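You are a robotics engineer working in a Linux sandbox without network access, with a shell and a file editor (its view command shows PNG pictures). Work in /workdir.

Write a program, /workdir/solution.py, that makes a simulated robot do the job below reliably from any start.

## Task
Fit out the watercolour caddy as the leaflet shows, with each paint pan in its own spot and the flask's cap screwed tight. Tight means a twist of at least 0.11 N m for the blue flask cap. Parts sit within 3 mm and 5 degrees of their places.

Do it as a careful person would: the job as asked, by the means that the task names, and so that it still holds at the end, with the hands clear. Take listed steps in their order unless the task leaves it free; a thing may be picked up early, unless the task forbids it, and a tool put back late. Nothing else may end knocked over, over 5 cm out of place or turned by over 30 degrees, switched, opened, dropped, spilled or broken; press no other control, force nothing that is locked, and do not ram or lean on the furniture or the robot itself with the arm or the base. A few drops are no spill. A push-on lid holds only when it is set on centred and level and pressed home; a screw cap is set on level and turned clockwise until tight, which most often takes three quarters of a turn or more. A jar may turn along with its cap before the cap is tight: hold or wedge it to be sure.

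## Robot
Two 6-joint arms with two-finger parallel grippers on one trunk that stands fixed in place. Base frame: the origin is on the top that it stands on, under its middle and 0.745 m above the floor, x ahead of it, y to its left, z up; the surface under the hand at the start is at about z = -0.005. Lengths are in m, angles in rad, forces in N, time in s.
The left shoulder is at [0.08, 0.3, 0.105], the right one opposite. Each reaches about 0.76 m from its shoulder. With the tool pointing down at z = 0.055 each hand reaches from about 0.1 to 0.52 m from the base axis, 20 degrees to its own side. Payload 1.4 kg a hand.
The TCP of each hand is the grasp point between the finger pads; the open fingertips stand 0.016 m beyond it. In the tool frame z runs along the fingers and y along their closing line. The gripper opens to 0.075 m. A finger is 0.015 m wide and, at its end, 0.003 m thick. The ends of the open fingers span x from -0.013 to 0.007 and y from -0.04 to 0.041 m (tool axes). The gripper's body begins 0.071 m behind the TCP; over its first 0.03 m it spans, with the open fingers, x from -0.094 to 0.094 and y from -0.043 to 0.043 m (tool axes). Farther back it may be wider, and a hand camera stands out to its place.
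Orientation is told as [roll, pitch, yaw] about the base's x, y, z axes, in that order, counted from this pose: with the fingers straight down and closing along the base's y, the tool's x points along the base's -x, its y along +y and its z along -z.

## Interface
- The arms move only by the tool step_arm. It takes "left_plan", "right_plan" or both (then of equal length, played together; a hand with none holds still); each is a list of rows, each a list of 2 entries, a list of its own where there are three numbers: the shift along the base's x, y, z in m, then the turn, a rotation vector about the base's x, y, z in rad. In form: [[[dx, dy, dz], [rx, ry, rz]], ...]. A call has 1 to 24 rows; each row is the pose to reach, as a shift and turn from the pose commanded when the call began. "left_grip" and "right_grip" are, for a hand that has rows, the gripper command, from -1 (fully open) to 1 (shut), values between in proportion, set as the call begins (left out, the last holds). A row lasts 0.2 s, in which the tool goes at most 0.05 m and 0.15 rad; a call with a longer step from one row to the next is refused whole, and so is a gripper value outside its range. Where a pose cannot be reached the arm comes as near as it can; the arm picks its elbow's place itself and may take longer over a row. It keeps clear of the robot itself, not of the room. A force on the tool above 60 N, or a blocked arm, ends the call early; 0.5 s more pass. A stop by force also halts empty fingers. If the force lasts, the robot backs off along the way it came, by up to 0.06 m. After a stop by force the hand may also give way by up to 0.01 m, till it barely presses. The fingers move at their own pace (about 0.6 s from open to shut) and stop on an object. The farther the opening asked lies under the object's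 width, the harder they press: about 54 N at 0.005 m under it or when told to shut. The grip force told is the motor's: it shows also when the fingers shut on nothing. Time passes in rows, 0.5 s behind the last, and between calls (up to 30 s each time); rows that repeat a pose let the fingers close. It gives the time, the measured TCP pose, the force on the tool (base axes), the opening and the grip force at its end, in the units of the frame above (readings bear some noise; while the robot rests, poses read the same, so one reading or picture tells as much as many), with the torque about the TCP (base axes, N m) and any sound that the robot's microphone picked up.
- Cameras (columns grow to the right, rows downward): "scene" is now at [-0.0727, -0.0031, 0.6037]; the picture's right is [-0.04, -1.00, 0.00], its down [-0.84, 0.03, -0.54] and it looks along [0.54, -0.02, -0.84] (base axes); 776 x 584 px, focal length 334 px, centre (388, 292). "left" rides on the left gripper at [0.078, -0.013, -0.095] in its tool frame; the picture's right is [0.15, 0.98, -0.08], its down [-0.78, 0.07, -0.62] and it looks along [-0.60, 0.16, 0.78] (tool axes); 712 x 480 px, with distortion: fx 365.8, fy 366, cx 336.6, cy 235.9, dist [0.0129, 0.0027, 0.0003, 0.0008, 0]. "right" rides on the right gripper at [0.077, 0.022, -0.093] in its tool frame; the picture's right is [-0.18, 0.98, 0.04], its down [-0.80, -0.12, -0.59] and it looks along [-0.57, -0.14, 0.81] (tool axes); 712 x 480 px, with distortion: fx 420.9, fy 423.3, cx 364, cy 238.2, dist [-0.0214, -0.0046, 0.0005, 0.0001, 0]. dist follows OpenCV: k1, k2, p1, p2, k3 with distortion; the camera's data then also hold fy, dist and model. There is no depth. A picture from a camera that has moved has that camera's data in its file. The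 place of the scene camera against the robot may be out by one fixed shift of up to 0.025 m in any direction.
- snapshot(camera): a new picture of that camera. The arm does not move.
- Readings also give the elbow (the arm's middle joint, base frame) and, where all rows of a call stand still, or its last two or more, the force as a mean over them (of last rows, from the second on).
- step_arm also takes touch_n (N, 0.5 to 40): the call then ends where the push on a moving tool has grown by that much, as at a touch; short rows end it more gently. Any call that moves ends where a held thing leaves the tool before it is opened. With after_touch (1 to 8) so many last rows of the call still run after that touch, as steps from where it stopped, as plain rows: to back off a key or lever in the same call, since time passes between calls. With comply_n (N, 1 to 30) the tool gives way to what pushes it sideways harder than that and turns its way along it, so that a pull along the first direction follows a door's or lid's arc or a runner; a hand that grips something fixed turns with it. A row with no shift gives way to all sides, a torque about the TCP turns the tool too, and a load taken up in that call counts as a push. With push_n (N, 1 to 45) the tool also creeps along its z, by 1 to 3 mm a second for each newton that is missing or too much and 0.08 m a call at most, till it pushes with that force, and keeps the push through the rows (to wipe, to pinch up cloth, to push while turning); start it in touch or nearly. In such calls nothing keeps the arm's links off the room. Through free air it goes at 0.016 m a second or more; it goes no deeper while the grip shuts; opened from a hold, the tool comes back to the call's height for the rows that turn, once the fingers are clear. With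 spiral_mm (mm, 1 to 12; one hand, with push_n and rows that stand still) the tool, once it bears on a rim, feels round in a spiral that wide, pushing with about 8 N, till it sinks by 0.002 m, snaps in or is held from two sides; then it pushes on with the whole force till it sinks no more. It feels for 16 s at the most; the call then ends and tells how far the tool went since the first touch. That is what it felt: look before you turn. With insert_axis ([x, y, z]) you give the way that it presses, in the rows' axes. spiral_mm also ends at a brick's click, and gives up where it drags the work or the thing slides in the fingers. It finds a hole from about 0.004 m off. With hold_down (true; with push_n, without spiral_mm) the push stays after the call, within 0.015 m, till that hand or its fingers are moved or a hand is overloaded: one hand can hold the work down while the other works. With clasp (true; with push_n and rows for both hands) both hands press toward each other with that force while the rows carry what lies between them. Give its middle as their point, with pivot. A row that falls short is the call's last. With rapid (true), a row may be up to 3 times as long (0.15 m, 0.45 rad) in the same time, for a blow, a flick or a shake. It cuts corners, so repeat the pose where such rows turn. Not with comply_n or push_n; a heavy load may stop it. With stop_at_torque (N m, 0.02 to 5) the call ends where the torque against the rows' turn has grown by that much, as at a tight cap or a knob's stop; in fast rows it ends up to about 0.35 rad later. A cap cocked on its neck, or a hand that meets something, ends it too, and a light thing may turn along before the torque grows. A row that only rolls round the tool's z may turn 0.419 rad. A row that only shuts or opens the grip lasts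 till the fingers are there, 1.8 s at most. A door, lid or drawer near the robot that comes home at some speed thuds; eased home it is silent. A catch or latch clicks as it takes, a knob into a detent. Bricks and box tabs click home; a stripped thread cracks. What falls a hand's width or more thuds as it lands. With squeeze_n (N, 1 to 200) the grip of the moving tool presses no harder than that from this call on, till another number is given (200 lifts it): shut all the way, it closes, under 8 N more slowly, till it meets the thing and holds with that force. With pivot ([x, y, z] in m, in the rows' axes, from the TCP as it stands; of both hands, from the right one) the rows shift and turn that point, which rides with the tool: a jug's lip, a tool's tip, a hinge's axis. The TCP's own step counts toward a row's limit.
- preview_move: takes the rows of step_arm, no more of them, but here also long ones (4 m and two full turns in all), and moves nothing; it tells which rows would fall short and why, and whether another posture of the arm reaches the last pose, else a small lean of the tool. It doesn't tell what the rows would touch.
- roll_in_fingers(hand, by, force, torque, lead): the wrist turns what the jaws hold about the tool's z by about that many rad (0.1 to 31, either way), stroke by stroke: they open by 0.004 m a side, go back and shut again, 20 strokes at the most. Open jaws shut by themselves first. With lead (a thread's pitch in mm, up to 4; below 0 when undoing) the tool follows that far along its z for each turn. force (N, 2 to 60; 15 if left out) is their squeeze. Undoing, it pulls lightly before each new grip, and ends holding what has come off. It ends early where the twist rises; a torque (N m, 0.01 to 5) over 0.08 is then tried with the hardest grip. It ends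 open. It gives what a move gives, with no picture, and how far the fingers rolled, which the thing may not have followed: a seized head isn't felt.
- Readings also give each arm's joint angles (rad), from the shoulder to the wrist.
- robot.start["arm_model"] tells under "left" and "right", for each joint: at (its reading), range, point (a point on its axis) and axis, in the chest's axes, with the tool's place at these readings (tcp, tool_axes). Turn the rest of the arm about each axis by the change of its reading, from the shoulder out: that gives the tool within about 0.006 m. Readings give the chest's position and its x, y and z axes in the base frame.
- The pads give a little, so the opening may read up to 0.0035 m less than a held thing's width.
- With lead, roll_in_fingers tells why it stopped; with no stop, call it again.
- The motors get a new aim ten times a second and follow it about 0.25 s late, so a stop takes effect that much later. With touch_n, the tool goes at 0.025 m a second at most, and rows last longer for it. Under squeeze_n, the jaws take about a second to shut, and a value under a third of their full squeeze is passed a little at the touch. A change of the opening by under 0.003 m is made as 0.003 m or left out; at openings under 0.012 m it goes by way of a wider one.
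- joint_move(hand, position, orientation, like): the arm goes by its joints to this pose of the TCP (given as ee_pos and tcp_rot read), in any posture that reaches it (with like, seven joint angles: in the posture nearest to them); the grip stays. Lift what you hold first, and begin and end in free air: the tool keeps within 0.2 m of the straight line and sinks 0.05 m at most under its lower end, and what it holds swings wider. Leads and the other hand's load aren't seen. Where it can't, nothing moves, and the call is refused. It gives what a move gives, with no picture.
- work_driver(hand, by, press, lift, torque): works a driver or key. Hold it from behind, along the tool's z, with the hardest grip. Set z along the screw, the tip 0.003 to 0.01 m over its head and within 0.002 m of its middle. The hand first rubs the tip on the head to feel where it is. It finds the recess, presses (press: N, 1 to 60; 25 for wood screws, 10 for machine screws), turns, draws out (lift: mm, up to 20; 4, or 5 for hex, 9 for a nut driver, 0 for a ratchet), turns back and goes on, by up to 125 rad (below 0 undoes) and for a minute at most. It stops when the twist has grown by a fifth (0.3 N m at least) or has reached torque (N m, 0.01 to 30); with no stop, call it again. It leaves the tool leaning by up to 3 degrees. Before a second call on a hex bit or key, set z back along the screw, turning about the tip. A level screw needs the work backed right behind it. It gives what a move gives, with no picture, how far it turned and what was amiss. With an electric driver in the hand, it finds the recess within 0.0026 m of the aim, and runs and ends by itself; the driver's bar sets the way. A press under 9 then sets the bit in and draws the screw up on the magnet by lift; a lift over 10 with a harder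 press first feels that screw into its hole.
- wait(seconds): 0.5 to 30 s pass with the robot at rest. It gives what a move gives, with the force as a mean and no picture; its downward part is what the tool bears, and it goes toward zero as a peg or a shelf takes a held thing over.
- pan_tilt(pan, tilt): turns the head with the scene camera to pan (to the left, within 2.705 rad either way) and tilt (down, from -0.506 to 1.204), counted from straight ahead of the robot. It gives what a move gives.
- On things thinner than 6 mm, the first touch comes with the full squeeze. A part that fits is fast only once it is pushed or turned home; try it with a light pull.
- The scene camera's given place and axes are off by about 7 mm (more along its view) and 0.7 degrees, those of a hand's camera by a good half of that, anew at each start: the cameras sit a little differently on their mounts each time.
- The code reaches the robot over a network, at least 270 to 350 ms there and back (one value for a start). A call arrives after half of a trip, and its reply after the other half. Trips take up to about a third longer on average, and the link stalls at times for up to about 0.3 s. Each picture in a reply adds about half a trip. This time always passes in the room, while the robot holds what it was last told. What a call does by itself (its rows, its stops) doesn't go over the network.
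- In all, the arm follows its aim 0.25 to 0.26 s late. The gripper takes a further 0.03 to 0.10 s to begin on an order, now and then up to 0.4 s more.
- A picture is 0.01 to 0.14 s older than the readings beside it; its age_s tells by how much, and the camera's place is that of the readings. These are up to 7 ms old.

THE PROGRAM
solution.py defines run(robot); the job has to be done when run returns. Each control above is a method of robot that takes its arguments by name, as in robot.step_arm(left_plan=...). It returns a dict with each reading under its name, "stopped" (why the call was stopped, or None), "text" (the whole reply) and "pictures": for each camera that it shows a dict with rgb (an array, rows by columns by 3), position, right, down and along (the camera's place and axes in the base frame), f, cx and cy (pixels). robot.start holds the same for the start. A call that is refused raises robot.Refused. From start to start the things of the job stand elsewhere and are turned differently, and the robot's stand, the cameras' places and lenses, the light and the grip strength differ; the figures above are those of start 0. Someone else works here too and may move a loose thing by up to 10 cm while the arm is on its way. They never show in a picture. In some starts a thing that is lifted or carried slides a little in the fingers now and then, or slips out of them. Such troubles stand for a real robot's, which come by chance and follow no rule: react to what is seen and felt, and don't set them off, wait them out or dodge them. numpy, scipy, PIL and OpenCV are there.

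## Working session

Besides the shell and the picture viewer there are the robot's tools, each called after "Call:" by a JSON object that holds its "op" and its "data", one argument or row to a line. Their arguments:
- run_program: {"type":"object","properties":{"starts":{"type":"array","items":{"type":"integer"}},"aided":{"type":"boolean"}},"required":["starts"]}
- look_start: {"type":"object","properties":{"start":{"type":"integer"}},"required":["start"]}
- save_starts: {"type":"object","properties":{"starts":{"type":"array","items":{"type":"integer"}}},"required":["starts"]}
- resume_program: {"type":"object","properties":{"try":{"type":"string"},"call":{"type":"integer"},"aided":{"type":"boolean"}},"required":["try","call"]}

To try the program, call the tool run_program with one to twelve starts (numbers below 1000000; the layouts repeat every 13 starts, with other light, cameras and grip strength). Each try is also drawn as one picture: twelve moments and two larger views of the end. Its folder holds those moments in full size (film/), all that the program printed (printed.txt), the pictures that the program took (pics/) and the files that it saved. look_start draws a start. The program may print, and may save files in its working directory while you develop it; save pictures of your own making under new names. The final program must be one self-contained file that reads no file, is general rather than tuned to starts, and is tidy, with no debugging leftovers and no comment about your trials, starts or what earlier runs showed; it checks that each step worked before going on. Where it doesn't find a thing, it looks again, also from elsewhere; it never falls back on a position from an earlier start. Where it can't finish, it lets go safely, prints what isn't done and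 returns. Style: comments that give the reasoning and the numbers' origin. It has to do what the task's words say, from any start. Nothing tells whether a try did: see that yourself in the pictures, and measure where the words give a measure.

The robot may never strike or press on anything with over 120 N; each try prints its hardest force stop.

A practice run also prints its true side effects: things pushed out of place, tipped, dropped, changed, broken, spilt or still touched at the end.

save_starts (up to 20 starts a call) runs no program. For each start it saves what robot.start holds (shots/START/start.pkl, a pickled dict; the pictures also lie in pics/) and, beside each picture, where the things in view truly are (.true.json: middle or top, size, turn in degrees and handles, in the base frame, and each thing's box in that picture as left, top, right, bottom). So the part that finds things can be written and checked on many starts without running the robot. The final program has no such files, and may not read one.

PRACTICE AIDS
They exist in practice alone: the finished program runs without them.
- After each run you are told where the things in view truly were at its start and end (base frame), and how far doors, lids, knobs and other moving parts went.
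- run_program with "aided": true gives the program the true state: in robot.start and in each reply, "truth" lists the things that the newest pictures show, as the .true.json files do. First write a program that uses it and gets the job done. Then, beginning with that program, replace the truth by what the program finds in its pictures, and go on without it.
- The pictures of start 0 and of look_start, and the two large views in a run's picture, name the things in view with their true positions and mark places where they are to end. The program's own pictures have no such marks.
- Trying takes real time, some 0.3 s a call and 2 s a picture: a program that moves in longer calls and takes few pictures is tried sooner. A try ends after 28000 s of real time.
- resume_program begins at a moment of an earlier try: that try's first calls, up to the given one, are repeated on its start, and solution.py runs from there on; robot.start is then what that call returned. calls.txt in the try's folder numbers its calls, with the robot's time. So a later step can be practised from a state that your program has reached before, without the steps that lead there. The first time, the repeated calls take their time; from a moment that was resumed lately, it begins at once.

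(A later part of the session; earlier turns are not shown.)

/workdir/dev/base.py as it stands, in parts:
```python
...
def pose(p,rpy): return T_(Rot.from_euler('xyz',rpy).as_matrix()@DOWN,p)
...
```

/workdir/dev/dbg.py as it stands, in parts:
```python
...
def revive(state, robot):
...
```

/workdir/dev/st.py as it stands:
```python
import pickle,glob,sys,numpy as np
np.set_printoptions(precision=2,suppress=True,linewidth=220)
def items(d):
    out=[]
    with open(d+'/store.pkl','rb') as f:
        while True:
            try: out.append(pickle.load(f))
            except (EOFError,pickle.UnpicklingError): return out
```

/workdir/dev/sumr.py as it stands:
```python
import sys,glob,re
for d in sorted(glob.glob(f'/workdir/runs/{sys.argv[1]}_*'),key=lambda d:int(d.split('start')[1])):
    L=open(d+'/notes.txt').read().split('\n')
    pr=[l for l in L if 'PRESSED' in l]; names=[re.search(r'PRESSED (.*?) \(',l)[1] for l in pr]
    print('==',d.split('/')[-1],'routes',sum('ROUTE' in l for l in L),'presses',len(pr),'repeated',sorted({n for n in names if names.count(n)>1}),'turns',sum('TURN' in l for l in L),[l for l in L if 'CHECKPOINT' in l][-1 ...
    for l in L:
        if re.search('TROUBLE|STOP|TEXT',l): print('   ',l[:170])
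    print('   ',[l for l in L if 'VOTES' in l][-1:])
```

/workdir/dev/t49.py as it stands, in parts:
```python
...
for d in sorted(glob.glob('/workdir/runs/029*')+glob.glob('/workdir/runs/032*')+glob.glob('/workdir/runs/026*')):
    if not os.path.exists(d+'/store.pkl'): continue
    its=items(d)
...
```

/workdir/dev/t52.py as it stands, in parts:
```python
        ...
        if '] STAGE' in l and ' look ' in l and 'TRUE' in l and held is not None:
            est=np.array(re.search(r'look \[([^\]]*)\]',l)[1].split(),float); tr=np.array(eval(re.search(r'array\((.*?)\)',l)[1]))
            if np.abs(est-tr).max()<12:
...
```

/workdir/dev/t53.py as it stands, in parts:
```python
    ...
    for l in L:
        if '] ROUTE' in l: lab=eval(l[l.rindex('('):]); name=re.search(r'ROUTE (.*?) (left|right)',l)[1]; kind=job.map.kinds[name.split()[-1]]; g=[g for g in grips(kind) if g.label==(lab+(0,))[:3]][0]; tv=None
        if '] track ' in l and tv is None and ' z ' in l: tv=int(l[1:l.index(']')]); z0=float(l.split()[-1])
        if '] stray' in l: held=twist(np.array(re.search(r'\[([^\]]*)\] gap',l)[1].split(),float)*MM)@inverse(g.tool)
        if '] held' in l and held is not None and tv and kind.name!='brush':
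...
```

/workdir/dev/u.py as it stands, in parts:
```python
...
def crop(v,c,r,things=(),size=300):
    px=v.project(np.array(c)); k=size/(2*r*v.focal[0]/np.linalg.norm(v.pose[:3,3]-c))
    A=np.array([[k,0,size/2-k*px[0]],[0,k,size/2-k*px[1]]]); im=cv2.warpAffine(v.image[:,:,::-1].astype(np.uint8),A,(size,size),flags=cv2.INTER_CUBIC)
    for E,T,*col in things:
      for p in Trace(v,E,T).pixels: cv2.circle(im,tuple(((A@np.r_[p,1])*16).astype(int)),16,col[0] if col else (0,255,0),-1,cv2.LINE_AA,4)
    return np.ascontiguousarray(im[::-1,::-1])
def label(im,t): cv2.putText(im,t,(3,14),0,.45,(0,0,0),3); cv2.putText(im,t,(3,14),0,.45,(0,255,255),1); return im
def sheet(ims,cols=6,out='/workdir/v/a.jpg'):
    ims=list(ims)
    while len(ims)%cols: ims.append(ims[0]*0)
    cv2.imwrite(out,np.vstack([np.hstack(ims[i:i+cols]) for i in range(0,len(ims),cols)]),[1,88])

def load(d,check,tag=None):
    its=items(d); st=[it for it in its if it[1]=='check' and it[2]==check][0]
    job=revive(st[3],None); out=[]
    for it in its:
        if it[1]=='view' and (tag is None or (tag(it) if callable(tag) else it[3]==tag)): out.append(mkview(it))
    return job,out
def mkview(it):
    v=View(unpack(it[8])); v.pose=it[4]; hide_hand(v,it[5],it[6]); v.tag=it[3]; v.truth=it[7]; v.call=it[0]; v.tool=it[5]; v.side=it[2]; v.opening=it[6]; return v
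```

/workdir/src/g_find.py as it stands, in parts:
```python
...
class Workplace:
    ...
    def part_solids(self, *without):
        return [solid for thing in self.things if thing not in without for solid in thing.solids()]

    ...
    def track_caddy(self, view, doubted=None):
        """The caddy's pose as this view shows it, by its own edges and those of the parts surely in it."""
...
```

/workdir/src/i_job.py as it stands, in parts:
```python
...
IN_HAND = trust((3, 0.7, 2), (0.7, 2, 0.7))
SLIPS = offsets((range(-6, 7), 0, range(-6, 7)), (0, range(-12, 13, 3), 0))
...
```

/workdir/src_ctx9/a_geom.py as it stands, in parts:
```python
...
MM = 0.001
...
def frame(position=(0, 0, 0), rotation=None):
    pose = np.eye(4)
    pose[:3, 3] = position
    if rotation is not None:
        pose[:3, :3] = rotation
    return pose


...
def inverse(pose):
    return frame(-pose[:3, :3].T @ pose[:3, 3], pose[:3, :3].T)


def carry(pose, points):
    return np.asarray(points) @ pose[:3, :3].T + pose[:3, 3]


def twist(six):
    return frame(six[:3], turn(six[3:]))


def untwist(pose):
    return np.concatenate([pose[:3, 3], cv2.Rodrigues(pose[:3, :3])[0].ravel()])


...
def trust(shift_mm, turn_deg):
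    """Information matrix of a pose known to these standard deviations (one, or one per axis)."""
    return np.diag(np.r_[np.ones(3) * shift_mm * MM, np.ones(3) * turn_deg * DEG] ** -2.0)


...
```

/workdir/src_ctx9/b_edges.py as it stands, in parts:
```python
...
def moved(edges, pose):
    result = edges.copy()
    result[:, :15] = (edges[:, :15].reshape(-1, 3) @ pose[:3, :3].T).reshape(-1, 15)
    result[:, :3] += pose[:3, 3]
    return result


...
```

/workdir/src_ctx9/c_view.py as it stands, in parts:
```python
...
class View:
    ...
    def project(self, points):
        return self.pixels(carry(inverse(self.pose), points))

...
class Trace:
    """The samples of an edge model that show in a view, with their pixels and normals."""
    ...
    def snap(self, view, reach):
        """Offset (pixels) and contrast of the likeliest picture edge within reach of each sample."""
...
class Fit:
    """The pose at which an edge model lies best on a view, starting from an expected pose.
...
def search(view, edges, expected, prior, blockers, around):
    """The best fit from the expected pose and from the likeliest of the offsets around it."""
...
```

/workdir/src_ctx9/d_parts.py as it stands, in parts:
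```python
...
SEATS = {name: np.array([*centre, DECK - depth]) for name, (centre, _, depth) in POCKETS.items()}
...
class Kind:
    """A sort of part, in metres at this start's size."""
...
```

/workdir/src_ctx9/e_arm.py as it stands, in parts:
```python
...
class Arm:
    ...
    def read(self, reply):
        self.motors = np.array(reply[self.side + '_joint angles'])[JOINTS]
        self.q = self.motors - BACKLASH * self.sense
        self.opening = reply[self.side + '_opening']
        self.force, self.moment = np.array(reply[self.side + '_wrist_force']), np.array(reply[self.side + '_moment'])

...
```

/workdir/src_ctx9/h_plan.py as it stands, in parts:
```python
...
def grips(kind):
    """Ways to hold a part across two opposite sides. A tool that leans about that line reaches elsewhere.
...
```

```bash
cd /workdir && python3 dev/sumr.py 043 | cut -c1-200 | head -50; n=$(grep -n "CHECKPOINT cup" runs/043_start96/notes.txt | cut -d: -f1); tail -n +$n runs/043_start96/notes.txt | cut -c1-200 | head -70; grep "guess brush" runs/043_start96/notes.txt | head -3
```

```text
== 043_start89 routes 27 presses 20 repeated [] turns 31 ['[840] CHECKPOINT brush cpu 99 t 1726']
    ['[858] VOTES [6. 7. 8. 6. 8. 6. 8. 8. 8. 7. 7. 5. 8. 6. 8. 8. 6.]']
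== 043_start92 routes 28 presses 24 repeated ['brush', 'cap', 'flask', 'teal pan'] turns 35 ['[926] CHECKPOINT brush cpu 109 t 1924']
    [794] TROUBLE the dish is not where it was
    [892] TROUBLE the brush does not sit in its place
    ['[942] VOTES [7. 7. 5. 6. 6. 4. 6. 6. 6. 6. 6. 7. 6. 7. 6. 7. 6.]']
== 043_start93 routes 29 presses 22 repeated ['brush', 'teal pan'] turns 27 ['[881] CHECKPOINT brush cpu 100 t 1799']
    [416] TROUBLE there is no room for the fingers at the green pan
    [851] TROUBLE the brush does not sit in its place
    ['[910] VOTES [3.]']
== 043_start94 routes 30 presses 23 repeated ['cap', 'cup'] turns 29 ['[922] CHECKPOINT brush cpu 107 t 1966']
    [167] TROUBLE the rack is not where it was
    [763] TEXT stopped in row 6 (right hand): the held thing left the tool; the commanded pose is now the measured one
    [763] STOP right stopped in row 6 (right hand): the held thing left the tool; the commanded pose is now the measured one
    [763] TROUBLE the right arm was stopped: stopped in row 6 (right hand): the held thing left the tool; the commanded pose is now the measured one
    ['[941] VOTES [5. 7. 7. 7. 6. 6. 5. 4. 7. 6. 5. 7. 6. 5. 5. 6. 7.]']
== 043_start95 routes 30 presses 20 repeated [] turns 34 ['[886] CHECKPOINT brush cpu 90 t 1831']
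    ['[902] VOTES [8. 5. 6. 6. 6. 4. 6. 8. 7. 7. 4. 7. 5. 5. 6. 6. 6.]']
== 043_start96 routes 28 presses 28 repeated ['cap'] turns 33 ['[926] CHECKPOINT trouble cpu 110 t 1933']
    [657] TROUBLE the cap did not go in
    [885] TROUBLE the brush is not where it was
    [911] TROUBLE the left arm cannot reach there
    [916] TROUBLE something lies where the brush was to be put down
    [921] TROUBLE something lies where the brush was to be put down
    [926] TROUBLE something lies where the brush was to be put down
    ['[808] VOTES [3.]']
[881] CHECKPOINT cup cpu 96 t 1823
[881] ROUTE brush left True 0.541 1.745 (3, 0, 0.15)
[883] play right 42 True [ 2.5 -0.6 -1.3 -3.  -2.  -1. ] [ 1.2 -0.4  0.3 -3.2 -4.1  3.5] [-0.3 -0.3  0.2] w 74.9
[884] play left 16 True [-4.4  2.5 -0.7  3.9 -8.3  1.1] [-0.5 -0.2 -0.2 -9.8  2.2  4.3] [-1.   0.   0.1] w 74.9
[885] track brush 0.815 0.96 [-2.7 25.1  0.6  3.   0.4  4.7] z 7.5
[885] TROUBLE the brush is not where it was
[885] CHECKPOINT trouble cpu 96 t 1837
[887] grip left w 74.9 [ 0.5  1.  -0.1] [-0.04 -0.01  0.02]
[888] play left 9 True [ 2.   3.1  3.  -2.7  0.   2. ] [ 0.1 -0.7 -1.7 -1.6  3.2 -0. ] [0.5 0.4 0. ] w 74.9
[889] play left 15 True [-2.1 -4.  -1.1  0.1 -3.1  0.1] [ 0.2  0.1  1.3 -1.8 -5.5  2.1] [ 0.1  0.3 -0.7] w 74.9
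[891] play left 14 True [ 0.8 -2.5  1.5  3.3 -3.6  1.6] [-1.  -1.1  0.5 -4.1  1.5  0.6] [-0.9  0.1 -0.3] w 74.9
[893] play left 18 True [0.3 2.4 0.2 4.6 2.5 3.7] [-1.2 -0.2 -0.6 -0.8  7.7  3.4] [-1.5 -0.4 -1.7] w 74.9
[895] play left 13 True [ 1.9  2.  -4.6  8.9 -1.1  0.1] [-0.8 -0.9  0.7 -3.   5.5 -2.1] [ 0.8 -0.4  0.6] w 74.9
[896] guess brush 0.879 [0.886 0.881 0.87  0.817] free TAKEN [151.9 217.4   6.6] -176
[896] ROUTE brush left True 1.031 2.313 (3, -0.25, 0)
[898] play left 27 True [ 0.6  3.9 -6.9 11.3  0.9 -2.6] [-0.7 -0.4  0.7 -3.4  6.9 -3.2] [ 0.1  0.5 -0.4] w 74.9
[899] track brush 0.804 0.824 [-2.4 -2.1  0.1 -0.5  0.2  6.6] z 6.7
[899] COLOUR brush None
[900] play left 5 True [ 0.1  3.8  0.2  7.2 -1.2  2.7] [-1.3 -1.1 -0.7 -6.8  9.5  2.6] [-0.4 -0.3 -0.9] w 51.9
[901] play left 4 True [-2.7  2.8  0.2  2.2 -1.3 -2. ] [-0.8  0.3 -0.6 -3.7  3.2  1. ] [ 0.  -1.  -0.7] w 23.8
[902] play left 6 False [-0.9 -1.  -2.5  6.4  1.5  4.1] [-0.5  0.2  0.9 -0.3  4.2  4.7] [-0.9  0.1 -0.6] w 23.8
[904] grip left w 11.3 [ 0.5 -0.3  1.1] [0.   0.   0.02]
[904] stray brush [ 0.7  0.   1.1 -0.  -0.   0. ] gap 0.006 cost 1.027 dw -0.9
[906] play left 37 True [-2.  -2.6 -4.   4.1 -4.   0.3] [-0.2 -0.3  1.3 -3.7  2.6  3.2] [ 0.2 -0.7  0.2] w 11.3
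[907] held brush 0.577 0.361 [ 0.7  0.2 -0.1  0.3  0.1 -8.8]
[907] caddy 0.623 671 [-2.1 -0.7  1.4  4.   2.4  2.1]
[908] play left 6 True [-2.5  3.9 -4.1  3.9 -1.5  1.4] [ 0.2 -0.1  0.3  2.9  2.4  4.1] [-0.5 -1.  -0.3] w 11.3
[909] SLID 0.527 0.925 [ -2.7  -0.4  -4.5   4.2 100.2 -10.1]
[909] held brush 0.925 0.367 [ -2.7  -0.4  -4.5   4.2 100.2 -10.1]
[909] caddy 0.597 545 [0.1 0.1 2.2 9.5 2.  0.3]
[909] STAGE brush left (3, -0.25, 0) (0, 1) look [ -0.4 -10.3  21.7] ('TRUE', array([ 0.2, -9. , 22.6]), 87) [-0.5 -1.  -0.3]
[910] play left 7 True [-0.   8.6 -3.3  7.2  1.8  2.6] [-0.2  1.  -0.2 12.2  2.7  2.4] [-0.3 -0.2  0. ] w 11.3
[911] play left 9 False [  0.1  -4.1 -17.7  24.1  -2.2  -2.3] [-0.2 -0.3  5.2  1.3  3.1 -2.2] [-0.1 -0.8  3.5] w 11.3
[911] STAGE brush left (3, -0.25, 0) (0, 1) touch [-0.2 -8.3 -0.7]  [-0.1 -0.8  3.5]
[911] FELT 1.609
[911] TROUBLE the left arm cannot reach there
[911] CHECKPOINT trouble cpu 109 t 1903
[913] grip left w 11.3 [0.8 0.  0. ] [ 0.02  0.03 -0.02]
[914] play left 22 True [ 0.   1.3 -0.2  3.4 -2.8  1.9] [-0.6  0.7 -0.6  3.1  3.8  1.8] [ 0.6 -0.9 -0.6] w 11.3
[915] held brush 0.952 0.381 [-0.4 -0.6 -0.  -0.1  1.1 14.1]
[916] play left 11 False [  0.7 -10.3 -29.1  41.1  -0.1   2.6] [-0.1 -0.5 10.5  1.3  0.6  1.8] [-0.2  0.3  5.2] w 11.3
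[916] TROUBLE something lies where the brush was to be put down
[916] CHECKPOINT trouble cpu 109 t 1914
[918] grip left w 11.3 [-0.3  0.3  0.8] [0.   0.03 0.03]
[919] play left 13 True [  0.5  13.1 -13.1  11.3  -2.6  -1. ] [-0.4 -0.6 -2.2 10.2  5.9 -1.5] [0.1 0.3 0.1] w 11.3
[920] held brush 0.952 0.374 [ 0.7 -0.  -0.1 -0.   1.4  4. ]
[921] play left 11 False [ -0.  -17.  -16.   31.4  -1.6  -0. ] [-0.6  1.1 10.6 -2.   0.9 -0. ] [0.  0.5 4.5] w 11.3
[921] TROUBLE something lies where the brush was to be put down
[921] CHECKPOINT trouble cpu 109 t 1924
[923] grip left w 11.3 [-0.3  0.4  1.6] [-0.02  0.06 -0.01]
[924] play left 13 True [ 0.6 -2.4  5.5 -0.8 -2.9  2. ] [-1.1  0.7 -0.6  0.4  3.4  1.2] [-0.7  2.4 -1.1] w 11.3
[925] held brush 0.969 0.374 [-0.6 -0.2  0.   0.1  0.5  0.8]
[926] play left 11 False [  4.6  -9.2 -26.6  43.3   9.4   9. ] [-1.6  1.8 11.2  9.4 -5.7  4.5] [-1.5  0.8  4.3] w 11.3
[926] TROUBLE something lies where the brush was to be put down
[926] CHECKPOINT trouble cpu 110 t 1933
[928] grip left w 11.3 [ 0.1  1.4 -1.2] [ 0.02 -0.02 -0.02]
[929] play left 14 True [-4.5 -7.2  1.7  0.3 -5.6 -3. ] [ 1.2  0.7  2.6 -5.9  3.8  1.2] [ 0.3 -0.7  0.3] w 11.3
[930] held brush 0.972 0.374 [-0.1  0.  -0.   0.   0.9  0.3]
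[931] play left 11 False [ -0.1 -11.2 -27.7  34.3   6.2   3.1] [ 0.8  0.8 12.6 -2.7 -7.3  3.4] [-1.   1.3  4.2] w 11.3
[110] guess brush 0.807 [0.879 0.823 0.717 0.672 0.449] free TAKEN [150.9 216.8   6.6] -175
[896] guess brush 0.879 [0.886 0.881 0.87  0.817] free TAKEN [151.9 217.4   6.6] -176
```

View /workdir/runs/043_start96/film.png

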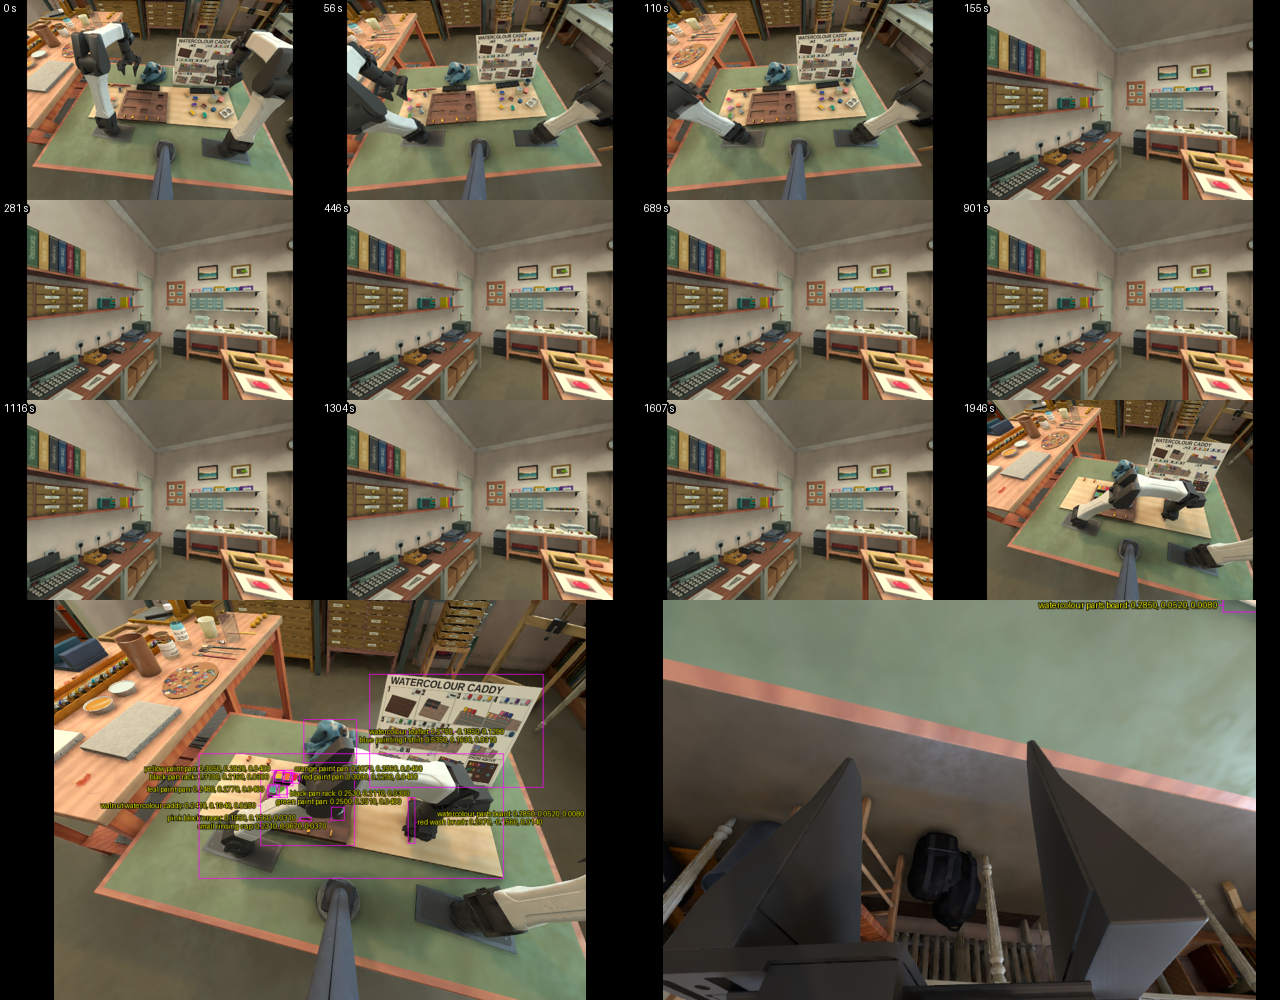

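```bash
cd /workdir/dev && cat ../src/b_edges.py | sed -n 1,73p; cat > t54.py <<'EOF'
from u import *
import u,re; u.note=lambda *a:None
# brush in the hand
crops=[];S=[]
for d in sys.argv[1:]:
    d='/workdir/runs/'+d; its=items(d); c=[it for it in its if it[1]=='check' and it[2]=='survey']
    if not c: continue
    job=revive(c[0][3],None); L=open(d+'/notes.txt').read().split('\n')
    V={it[0]:it for it in its if it[1]=='view'}; held=None
    for l in L:
        if '] ROUTE' in l: lab=eval(l[l.rindex('('):]); name=re.search(r'ROUTE (.*?) (left|right)',l)[1]; kind=job.map.kinds[name.split()[-1]]; g=[g for g in grips(kind) if g.label==(lab+(0,))[:3]][0]
        if '] stray brush' in l: held=held0=twist(np.array(re.search(r'\[([^\]]*)\] gap',l)[1].split(),float)*MM)@inverse(g.tool)
        if '] held brush' in l and held is not None: held=twist(np.array(l[l.rindex('[')+1:-1].split(),float)*MM)@held
        if '] STAGE brush' in l and ' look ' in l and held is not None:
            est=np.array(re.search(r'look \[([^\]]*)\]',l)[1].split(),float); tr=np.array(eval(re.search(r'array\((.*?)\)',l)[1])) if 'TRUE' in l else est*np.nan
            S.append((d[-11:],V[int(l[1:l.index(']')])],job.map.unit,job.map.caddy,held0,held,est,tr,g.label)); held=None
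pickle.dump(S,open('t54.pkl','wb'))
for d,it,unit,C,held0,held,est,tr,lab in S:
    print(d,it[0],lab,est,tr,(untwist(held@inverse(held0))*1e3).round(1))
for d,it,unit,C,held0,held,est,tr,lab in S[-8:]:
    v=mkview(it); kind=Kind('brush',unit); E=moved(kind.edges,held0); a=search(v,E,v.tool,IN_HAND+kind.steady,(),SLIPS)
    crops.append(label(crop(v,carry(v.tool,(0.05,0,0.01)),0.055,[(E,a.pose)],400),f'{d} {v.call} {a.quality:.2f}'))
sheet(crops,4)
EOF
python3 t54.py $(ls -la ../runs/0[234]*/store.pkl | awk '$5>8e6{print $9}' | sed 's#../runs/##; s#/store.pkl##' | tail -34) 2>&1 | head -50
```

```text
# ---------------------------------------------------------------- edge models
# A model is a table of samples along a thing's edges. Columns: point, tangent, the normals of
# the two faces that meet there, the direction of the darker side (zero if it may be either), and
# a flag for rounded surfaces, whose samples show only where they lie on the outline.

NOWHERE = np.zeros(3)


def edge(a, b, face1, face2, dark=NOWHERE, rounded=False, step=3.0):
    a, b = np.array(a, float), np.array(b, float)
    length = np.linalg.norm(b - a)
    count = max(1, round(length / step))
    points = a + (np.arange(count)[:, None] + 0.5) / count * (b - a)
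    return np.c_[points, np.tile(np.r_[(b - a) / length, face1, face2, dark, rounded], (count, 1))]


def sides(centre, size, inset=0.0):
    """The four sides of a level rectangle: start, end and outward normal."""
    for out, along in ((X, Y), (-X, Y), (Y, X), (-Y, X)):
        middle = np.array(centre, float) + out * np.r_[size, 0] / 2
        half = along * (np.r_[size, 0] / 2 - inset)
        yield middle - half, middle + half, out


def rim(centre, size, step=3.0):
    """Rim of a rectangular hollow, or of a dark patch: it is darker inside than outside."""
    return np.vstack([edge(a, b, Z, Z, -out, step=step) for a, b, out in sides(centre, size, 1.0)])


def block(size, height, step=3.0, rounded=False):
    edges = []
    for a, b, out in sides((0, 0, 0), size, 1.0):
        edges += [edge(a + Z * height, b + Z * height, Z, out, rounded=rounded, step=step),
                  edge(a, b, out, out, step=step)]
    for sx in (-1, 1):
        for sy in (-1, 1):
            foot = np.array([sx * size[0] / 2, sy * size[1] / 2, 0])
            edges.append(edge(foot + Z, foot + Z * (height - 1), X * sx, Y * sy, step=step))
    return np.vstack(edges)


def ring(centre, radius, kind, count=32):
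    """A level circle: the 'top' or 'foot' edge of a cylinder, or the rim of a 'hollow'."""
    angles = (np.arange(count) + 0.5) * 2 * np.pi / count
    out = np.c_[np.cos(angles), np.sin(angles), np.zeros(count)]
    up = np.tile(Z, (count, 1))
    faces = {'top': (up, out, 0 * out), 'foot': (out, out, 0 * out), 'hollow': (up, up, -out)}[kind]
    return np.c_[(out * radius + centre, np.cross(Z, out)) + faces + (np.zeros(count),)]


def mantle(profile, centre=NOWHERE, first=0.0, span=2 * np.pi, step=3.0):
    """A surface turned about the vertical, from (height, radius) pairs, in facets of 10 degrees."""
    facet = 10 * DEG
    out = lambda angle: np.array([np.cos(angle), np.sin(angle), 0])
    edges = []
    for (z0, r0), (z1, r1) in zip(profile, profile[1:]):
        slope = Z * (r0 - r1) / (z1 - z0)
        for angle in np.arange(first + facet / 2, first + span, facet):
            edges.append(edge(centre + out(angle) * r0 + Z * z0, centre + out(angle) * r1 + Z * z1,
                              out(angle - facet / 2) + slope, out(angle + facet / 2) + slope,
                              rounded=True, step=step))
    return np.vstack(edges)


def moved(edges, pose):
    result = edges.copy()
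    result[:, :15] = (edges[:, :15].reshape(-1, 3) @ pose[:3, :3].T).reshape(-1, 15)
    result[:, :3] += pose[:3, 3]
    return result


def scaled(edges, factor):
    return np.c_[edges[:, :3] * factor, edges[:, 3:]]
025_start71 805 (3, -0.25, 0) [ 0.7 -7.6 15.3] [nan nan nan] [-1.7  0.6  0.1  0.1 -2.  -7.2]
026_start73 796 (3, 0, 0) [-0.1 -6.7 16.1] [-0.6 -7.  21.9] [ 2.   0.1 -0.2 -0.1  2.1 -1.1]
026_start75 800 (3, 0, 0) [-1.1 -5.8 18.7] [-0.7 -6.1 22.7] [ 2.  -0.2 -0.1  0.2  2.5 -1.2]
026_start76 757 (3, 0, 0) [ 2.5 -4.5 16.5] [ 2.2 -3.9 23.2] [ 3.8 -0.1 -0.2  0.2  4.1  0.5]
026_start77 787 (3, 0, 0) [-0.9 -5.8 15.3] [nan nan nan] [ 4.  -0.  -0.2  0.1  3.8  2.4]
028_start72 811 (3, 0, 0) [ 2.1 -6.8 16.1] [nan nan nan] [ 1.2 -0.1 -0.4  0.2  2.7  3.9]
029_start74 763 (3, 0, 0) [-0.1 -8.  16.7] [nan nan nan] [-0.3  0.7  0.  -0.4  0.1  5.8]
029_start79 1374 (3, 0, 0) [ 1.1 -5.8 16.1] [nan nan nan] [-0.5 -0.2 -0.2  0.2  2.  -1.8]
029_start80 1083 (3, 0, 0) [ 0.7 -7.6 15.3] [nan nan nan] [ 1.1  0.  -0.3 -0.1  4.   4.9]
029_start81 740 (3, -0.25, 0) [ 0.7 -7.  16.2] [nan nan nan] [-3.9  0.3  0.1 -0.1 -2.9 -3.3]
029_start82 837 (3, 0, 0) [ 1.8 -6.7 16.8] [nan nan nan] [-2.3  0.2  0.2 -0.1 -3.2 -5.7]
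029_start83 830 (3, -0.25, 0) [ 0.9 -6.6 12.5] [nan nan nan] [ 2.5 -0.  -0.1 -0.1  1.5  4. ]
030_start84 1153 (1, 0.5, 0) [ 0.6 12.2 15.4] [nan nan nan] [ -1.2   0.8  -0.1  -4.    5.3 -40. ]
32_start110 1010 (3, 0, 0.15) [ 0.5 -6.6 16.5] [-0.4 -1.8 24.9] [ 0.   1.1  0.  -0.5 -1.5  8.6]
042_start88 914 (3, 0, 0) [-0.6 -7.  17.2] [nan nan nan] [ 0.2  0.  -0.2  0.1  3.2  4.4]
043_start89 825 (3, 0, 0) [-0.5 -8.3 16.5] [nan nan nan] [ 3.9  0.1 -0.2 -0.2  5.8  4.4]
043_start92 875 (3, 0, 0) [-2.1 -8.6 15.3] [nan nan nan] [ 4.7 -0.3 -0.1  0.1  1.3 -2.2]
043_start92 908 (3, 0, -0.15) [ 1.6 -9.6 16.8] [nan nan nan] [-1.6  0.3 -0.  -0.  -1.8  0.5]
043_start93 836 (3, 0, 0) [ 0.2 -6.5 17.7] [nan nan nan] [-0.5  0.5  0.  -0.3 -0.4  6.3]
043_start93 865 (3, 0, -0.15) [-0.2 -7.5 15.2] [nan nan nan] [-0.7  0.2  0.2 -0.2 -2.3 -1.2]
043_start94 905 (3, 0, 0.15) [-0.7 -7.  16.2] [nan nan nan] [ 0.6  0.  -0.2 -0.4  2.6  4.2]
043_start95 869 (3, 0, 0) [ 1.2 -7.2 15.7] [nan nan nan] [-0.2  0.2  0.2  0.  -3.3 -5. ]
043_start96 909 (3, -0.25, 0) [ -0.4 -10.3  21.7] [ 0.2 -9.  22.6] [ -2.   -0.2  -4.7   4.1 100.3 -18.9]
```

View /workdir/v/a.jpg

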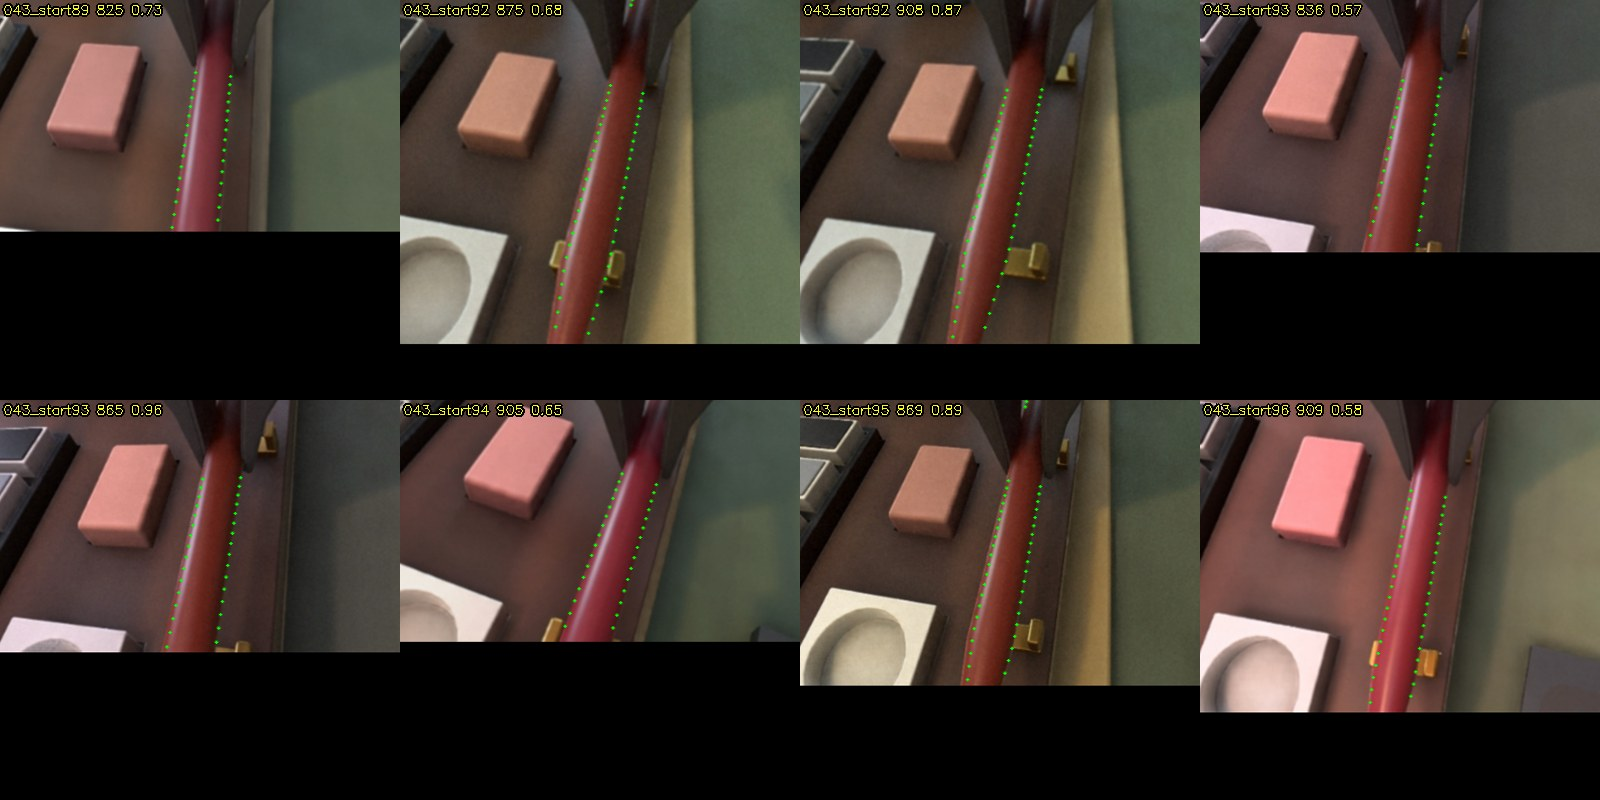

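```bash
cd /workdir/dev && cat > t55.py <<'EOF'
from u import *
S=pickle.load(open('t54.pkl','rb'))
ys=np.arange(12,90,6); T=[]
for d,it,unit,C,held0,held,est,tr,lab in S:
    if lab[0]!=3: continue
    v=mkview(it); kind=Kind('brush',unit); E=moved(kind.edges,held0)
    f=Fit(v,E,v.tool,trust((.1,.7,.1),(.3,.1,.7))); P=f.pose@held0
    t=Trace(v,kind.edges,P); off,con=t.snap(v,5)
    axis=t.points*(0,1,0)+Z*6*unit; ap=v.project(carry(P,axis)); r0=np.linalg.norm(t.points-axis,axis=1)/unit
    d0=((t.pixels-ap)*t.normal).sum(1); r=r0*(d0+off)/d0; y=t.points[:,1]/unit; side=t.points[:,0]>0
    row=[np.mean([np.median(r[m]) if (m:=(np.abs(y-a)<3.1)&(side==s)&(con>.03)).any() else np.nan for s in (0,1)]) for a in ys]
    T.append(row); print(d,np.round(row,1))
print(ys); print(np.nanmedian(T,0).round(2))
EOF
python3 t55.py 2>&1 | head -40
```

```text
025_start71 [5.2 5.2 5.2 5.2 5.2 5.6 6.  6.  6.  5.9 nan nan nan]
026_start73 [nan 5.9 5.8 5.9 5.8 5.8 5.8 5.7 5.6 6.2 nan nan nan]
026_start75 [5.9 5.9 5.9 5.9 5.8 5.8 5.8 5.8 nan nan nan nan nan]
026_start76 [nan 5.6 5.9 5.5 5.9 5.5 5.5 5.5 5.9 nan nan nan nan]
026_start77 [nan 5.9 5.9 5.9 5.9 5.8 5.8 5.8 5.7 5.9 5.5 nan nan]
028_start72 [nan 5.9 5.9 5.9 5.9 5.8 5.8 5.8 5.7 5.7 4.8 4.4 nan]
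029_start74 [nan 5.3 5.3 5.3 5.3 5.2 5.2 5.2 5.5 5.5 4.8 nan nan]
029_start79 [5.8 5.8 5.9 5.9 5.9 5.9 5.8 5.8 5.8 5.8 nan nan nan]
029_start80 [5.9 5.9 5.9 5.9 5.9 5.9 5.8 5.8 5.8 nan nan nan nan]
029_start81 [5.3 5.3 5.3 5.3 5.4 5.3 5.2 6.2 5.8 nan nan nan nan]
029_start82 [nan 5.3 5.3 5.3 5.3 5.3 5.3 5.3 nan nan nan nan nan]
029_start83 [5.8 5.8 5.8 5.8 5.8 5.8 5.8 5.8 5.8 nan nan nan nan]
32_start110 [nan 5.2 5.1 5.1 5.1 5.1 5.  5.1 5.1 5.2 4.9 nan nan]
042_start88 [5.8 5.9 5.9 5.8 5.9 5.8 5.8 5.8 nan nan nan nan nan]
043_start89 [nan 5.8 5.8 5.8 5.8 5.8 5.8 5.8 nan nan nan nan nan]
043_start92 [nan 6.  5.2 5.2 5.2 5.2 5.1 5.5 5.3 5.4 5.  4.3 3.8]
043_start92 [6.  6.  5.8 5.8 5.4 5.3 5.4 5.4 5.3 5.3 4.5 4.  4. ]
043_start93 [nan 5.3 5.3 5.3 5.2 5.2 5.2 5.2 5.2 nan nan nan nan]
043_start93 [nan 5.5 5.5 5.5 5.5 5.5 5.5 5.5 5.4 nan nan nan nan]
043_start94 [nan 5.8 5.8 5.9 5.9 5.8 5.8 5.8 nan nan nan nan nan]
043_start95 [nan 5.4 5.4 5.4 5.4 5.3 5.4 5.3 5.4 5.3 4.8 nan nan]
043_start96 [5.2 5.6 6.  6.  5.6 6.  6.  5.9 5.9 5.6 5.  nan nan]
[12 18 24 30 36 42 48 54 60 66 72 78 84]
[5.8  5.81 5.83 5.84 5.7  5.69 5.77 5.75 5.72 5.63 4.84 4.26 3.87]
```

```bash
cd /workdir && for s in 92 93; do echo == $s; n=$(grep -n "CHECKPOINT cup" runs/043_start$s/notes.txt | cut -d: -f1); tail -n +$n runs/043_start$s/notes.txt | grep "brush\|FELT" | grep -v COLOUR | cut -c1-170 | head -40; done; cat dev/pic.py dev/pic2.py dev/cmap.py
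```

```text
== 92
[861] ROUTE brush left True 0.538 0.898 (3, 0, 0)
[865] track brush 0.838 0.967 [ 2.1  2.6  0.2  0.5 -0.   7.9] z 6.3
[869] stray brush [-0.7 -0.   1.3  0.   1.8 -0. ] gap 0.006 cost 0.547 dw -0.8
[872] held brush 0.596 0.49 [ 5.   0.3 -0.2 -0.1  2.   7.8]
[875] held brush 0.709 0.49 [ -0.3  -0.6   0.1   0.2  -0.7 -10. ]
[875] STAGE brush left (3, 0, 0) (0, 1) look [-2.1 -8.6 15.3] None [-0.8  0.1 -0.2]
[877] STAGE brush left (3, 0, 0) (0, 1) touch [-1.3 -5.6 -3.7]  [ 0.6 -1.2  2.4]
[878] STAGE brush left (3, 0, 0) (0, 1) touch [-1.  -6.5 -3.8]  [ 0.1  0.  -0.7]
[878] FELT -1.949
[879] STAGE brush left (3, 0, 0) (0, 1) drag [-0.9  1.9 -5.5]  [-1.1 -0.8  1.1]
[880] STAGE brush left (3, 0, 0) (0, 1) press [-1.  -0.8  0.9]  [-0.1 -0.1  2.9]
[880] PRESSED brush (0, 1) [-1.  -0.8  0.9  0.  -4.1 -0.4] [-0.1 -0.1  2.9]
[883] held brush 0.758 0.49 [ 0.3  0.   0.  -0.   0.7  5.4]
[883] SUNK brush [-0.1  1.3 -0.3  7.8 -1.   1.9] None
[892] SEATED brush 0.593 0.959 off 3.648 [-0.2  3.4  0.8  9.3 -0.9  4. ] None
[892] SEATED brush 0.759 1.0 off 5.726 [-1.6  4.7  2.8  2.  -1.2 -0.5] None
[892] SEATED brush 0.636 1.0 off 2.051 [-0.5  1.8  0.3 10.4 -1.3  3.2] None
[892] TROUBLE the brush does not sit in its place
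[895] ROUTE brush left True 0.874 1.207 (3, 0, -0.15)
[897] track brush 0.725 0.893 [-0.1  1.3  0.2 -0.7  0.4 14.5] z 23.0
[902] stray brush [ 1.5  0.   0.5 -0.   0.7 -0. ] gap 0.006 cost 0.837 dw -1.0
[904] held brush 0.818 0.473 [-1.6  0.3  0.  -0.1 -1.   1.6]
[908] held brush 0.872 0.48 [-0.   0.   0.   0.1 -0.8 -1.1]
[908] STAGE brush left (3, 0, -0.15) (0, 1) look [ 1.6 -9.6 16.8] None [ 0.4 -0.8 -0.5]
[911] STAGE brush left (3, 0, -0.15) (0, 1) touch [ 0.9 -8.4 -4.6]  [-0.1 -0.6  0.7]
[912] STAGE brush left (3, 0, -0.15) (0, 1) touch [ 0.7 -7.5 -5.2]  [ 0.2 -0.1  0.7]
[912] FELT -2.542
[913] STAGE brush left (3, 0, -0.15) (0, 1) drag [ 0.4  1.8 -4.5]  [-0.5 -0.1  1.3]
[914] STAGE brush left (3, 0, -0.15) (0, 1) press [ 0.5 -0.5 -0.6]  [-0.2  0.   2.3]
[914] PRESSED brush (0, 1) [ 0.5 -0.5 -0.1 -5.8  0.1 -3.5] [-0.2  0.   2.3]
[917] held brush 0.702 0.467 [ 1.1 -0.7 -2.5  2.4 53.4 -3. ]
[917] SUNK brush [-0.3  1.   0.6 46.9  6.7  7.4] None
[926] SEATED brush 0.735 0.986 off 5.625 [ -0.6   5.2   1.1 -13.7  -0.8  -3.4] None
[926] SEATED brush 0.612 1.0 off 2.085 [-0.2  1.8  0.4 10.7 -1.6  6. ] None
[926] SEATED brush 0.64 1.0 off 2.045 [-0.2  1.8  0.4 10.1 -0.1  0.6] None
[926] CHECKPOINT brush cpu 109 t 1924
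[942] SEATED brush 0.636 0.6 off 2.244 [-0.1  1.4  0.9 11.6 -0.3  0.2] None
[942] SEATED brush 0.682 0.987 off 2.296 [-0.6  1.9 -0.3 15.   1.4  7.7] None
[942] SEATED brush 0.585 0.81 off 2.026 [-0.7  1.4 -1.1  4.2  0.8 12. ] None
[942] SEATED brush 0.593 1.0 off 2.095 [ 0.5  1.6  1.   3.5 -0.6 -2.9] None
== 93
[820] ROUTE brush left True 0.642 0.848 (3, 0, 0)
[824] track brush 0.865 0.784 [ 0.6  1.4  0.1  1.2 -0.3 13.2] z 6.9
[831] stray brush [-0.2  0.   0.3 -0.   1.9 -0. ] gap 0.006 cost 0.646 dw -0.7
[834] held brush 0.645 0.32 [-0.6  0.   0.1  0.  -1.4 -3.7]
[836] held brush 0.662 0.318 [ 0.1  0.5 -0.1 -0.3  1.  10. ]
[836] STAGE brush left (3, 0, 0) (0, 1) look [ 0.2 -6.5 17.7] None [ 0.3 -0.8 -0.4]
[837] STAGE brush left (3, 0, 0) (0, 1) touch [-0.3 -7.5 -2.5]  [ 0.1 -0.5  0.6]
[837] FELT -0.411
[838] STAGE brush left (3, 0, 0) (0, 1) drag [ 0.3  1.  -5.3]  [-2.  -1.8  1.7]
[839] STAGE brush left (3, 0, 0) (0, 1) press [ 0.1 -0.4 -0.4]  [ 0.1 -0.2  3.4]
[839] PRESSED brush (0, 1) [ 0.1 -0.5  0.  -4.7  0.3 -0.1] [ 0.1 -0.2  3.4]
[842] held brush 0.83 0.318 [ 1.4 -0.6  0.   0.3 -0.1 -4.9]
[842] SUNK brush [ 0.1  1.1 -0.6 -7.4  0.6  3. ] None
[851] SEATED brush 0.671 1.0 off 5.1 [-0.6  1.3  0.6 64.3 -1.9  8. ] None
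[851] SEATED brush 0.737 1.0 off 2.859 [-1.1  0.7  2.5 -0.3 -0.8  2.4] None
[851] SEATED brush 0.599 1.0 off 5.283 [  1.6   2.   -2.9 -23.   -0.1 -10.2] None
[851] TROUBLE the brush does not sit in its place
[854] ROUTE brush left True 0.83 1.029 (3, 0, -0.15)
[856] track brush 0.728 0.767 [-0.1  0.5  0.1 -0.9  0.1  6.4] z 24.7
[861] stray brush [-0.7 -0.   0.5  0.   0.4  0. ] gap 0.006 cost 0.824 dw -1.1
[863] held brush 0.954 0.313 [-0.7  0.1  0.1 -0.1 -1.2 -0.9]
[865] held brush 0.96 0.32 [-0.   0.1  0.1 -0.1 -1.1 -0.3]
[865] STAGE brush left (3, 0, -0.15) (0, 1) look [-0.2 -7.5 15.2] None [-0.8  0.3 -0.2]
[866] STAGE brush left (3, 0, -0.15) (0, 1) touch [-0.4 -7.7 -4.1]  [ 0.5 -0.3  1. ]
[867] STAGE brush left (3, 0, -0.15) (0, 1) touch [ 0.6 -6.9 -4. ]  [-0.7 -1.1  2.9]
[867] FELT -1.949
[868] STAGE brush left (3, 0, -0.15) (0, 1) drag [ 0.1  0.2 -4.8]  [-1.7 -2.1  2. ]
[869] STAGE brush left (3, 0, -0.15) (0, 1) press [ 1.  -0.7  0.8]  [-0.7 -0.8  3.7]
[869] PRESSED brush (0, 1) [ 1.  -0.7  1.4 -5.4 -7.8  2.6] [-0.7 -0.8  3.7]
[872] held brush 0.663 0.307 [ 1.4  0.  -0.1  0.   1.7  3.9]
[872] SUNK brush [ 0.4  0.3 -0.6  3.3 -2.  -5.2] None
[881] SEATED brush 0.715 0.925 off 1.781 [-0.1  1.2 -0.5 10.5  0.1 12.1] None
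[881] SEATED brush 0.703 1.0 off 2.621 [-0.8  1.7  1.5  4.9  1.2  1.5] None
[881] SEATED brush 0.684 1.0 off 3.595 [ 0.9  2.  -0.6 26.   1.1 21.4] None
[881] CHECKPOINT brush cpu 100 t 1799
[902] SEATED brush 0.822 0.568 off 1.858 [0.1 1.4 0.6 7.5 0.1 4.8] None
[902] SEATED brush 0.81 0.727 off 4.167 [ -2.5   1.1  -1.8 -10.1  -5.6   8.2] None
[902] SEATED brush 0.715 0.94 off 4.662 [ 0.1  4.4  1.  -6.5 -1.4  0.3] None
[902] SEATED brush 0.714 1.0 off 5.401 [ -0.3   5.    0.9 -11.4   1.9  -3.7] None
[902] SEATED brush 0.915 0.567 off 8.549 [  1.9  -6.8   2.8  15.6  -3.  -12.5] None
import cv2,glob,numpy as np,sys,os
# pic.py RUNDIR from to [scale] [cols] [step]
d='/workdir/runs/'+sys.argv[1]; a,b=int(sys.argv[2]),int(sys.argv[3]); k=float(sys.argv[4]) if len(sys.argv)>4 else .4; c=int(sys.argv[5]) if len(sys.argv)>5 else 5; st=int(sys.argv[6]) if len(sys.argv)>6 else 1
num=lambda f:int(os.path.basename(f).split('_')[0])
ims=[]
for f in [f for f in sorted(glob.glob(d+'/pics/*.png'),key=num) if a<=num(f)<=b][::st]:
    im=cv2.resize(cv2.imread(f),(int(712*k),int(480*k)),interpolation=cv2.INTER_AREA); cv2.putText(im,os.path.basename(f)[:-4],(3,14),0,.5,(0,0,0),3); cv2.putText(im,os.path.basename(f)[:-4],(3,14),0,.5,(0,255,255),1); ims.append(im)
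while len(ims)%c: ims.append(ims[0]*0)
cv2.imwrite('/workdir/v/a.jpg',np.vstack([np.hstack(ims[i:i+c]) for i in range(0,len(ims),c)]),[1,90])
import cv2,glob,numpy as np,sys,os
# pic2.py RUNDIR scale cols n n n...
d='/workdir/runs/'+sys.argv[1]; k=float(sys.argv[2]); c=int(sys.argv[3])
ims=[]
for n in sys.argv[4:]:
  for f in glob.glob(d+'/pics/%03d_*.png'%int(n)):
    im=cv2.resize(cv2.imread(f),(int(712*k),int(480*k)),interpolation=cv2.INTER_AREA); cv2.putText(im,os.path.basename(f)[:-4],(3,14),0,.5,(0,0,0),3); cv2.putText(im,os.path.basename(f)[:-4],(3,14),0,.5,(0,255,255),1); ims.append(im)
while len(ims)%c: ims.append(ims[0]*0)
cv2.imwrite('/workdir/v/a.jpg',np.vstack([np.hstack(ims[i:i+c]) for i in range(0,len(ims),c)]),[1,90])
import glob,sys,os
d='/workdir/runs/'+sys.argv[1]
num=lambda f:int(os.path.basename(f).split('_')[0])
P=[num(f) for f in sorted(glob.glob(d+'/pics/*.png'),key=num) if num(f)>0]
L=[l.split() for l in open(d+'/calls.txt') if l[0].isdigit()]
S=[int(l[0]) for l in L if l[3]=='snapshot']
m=dict(zip(P,S)); a,b=m[int(sys.argv[2])],m[int(sys.argv[3])]; r={v:k for k,v in m.items()}
print('; '.join(' '.join(l[:2]+[l[3][:4]]+([f'pic{r[int(l[0])]}'] if int(l[0]) in r else [])) for l in L if a<=int(l[0])<=b))
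```

```bash
cd /workdir/dev && grep -h "SEATED brush.*TRUE" ../runs/0[234]*/notes.txt | sed 's/.*TRUE//' | uniq | tr '\n' ' ' | cut -c1-900; cat > t56.py <<'EOF'
from u import *
import u,re; u.note=lambda *a:None
S=[]
for d in sys.argv[1:]:
    d='/workdir/runs/'+d; its=items(d); c=[it for it in its if it[1]=='check' and it[2]=='brush']
    if not c: continue
    job=revive(c[0][3],None); b=[t for t in job.map.things if t.name=='brush'][0]
    for it in its:
        if it[1]=='view' and it[3] in ('check brush','final') and it[0]>c[0][0]-(45 if d[-2:] in ('92','93') else 12):
            v=mkview(it)
            try: C=job.map.track_caddy(v,b)
            except Trouble: continue
            S.append((d[-11:],it,C,job.map.unit,[(s.pose,s.size,s.radius>0) for s in job.map.part_solids(b)]))
pickle.dump(S,open('t56.pkl','wb')); print(len(S))
EOF
python3 t56.py $(ls -la ../runs/0[234]*/store.pkl | awk '$5>8e6{print $9}' | sed 's#../runs/##; s#/store.pkl##' | tail -26) 2>&1 | head
cat > t57.py <<'EOF'
from u import *
import u
S=pickle.load(open('t56.pkl','rb')); crops=[]
for d,it,C,unit,B in S:
    if d[-2:] in ('92','93') and it[3]=='check brush' and len(crops)<6:
        v=mkview(it); k=Kind('brush',unit); seat=C@frame(SEATS['brush']*unit)
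        if len(crops)==3 and d[-2:]=='92': continue
        crops.append(label(crop(v,carry(seat,Z*.006),0.11,[(k.edges[::3],seat)],530),f'{d} {v.call}'))
sheet(crops,3)
EOF
python3 t57.py | head
```

```text
', array([ 0.6,  2.7, -4.7]), 93) ', array([ 0.7,  2.1, -0.1]), 90) 
255
```

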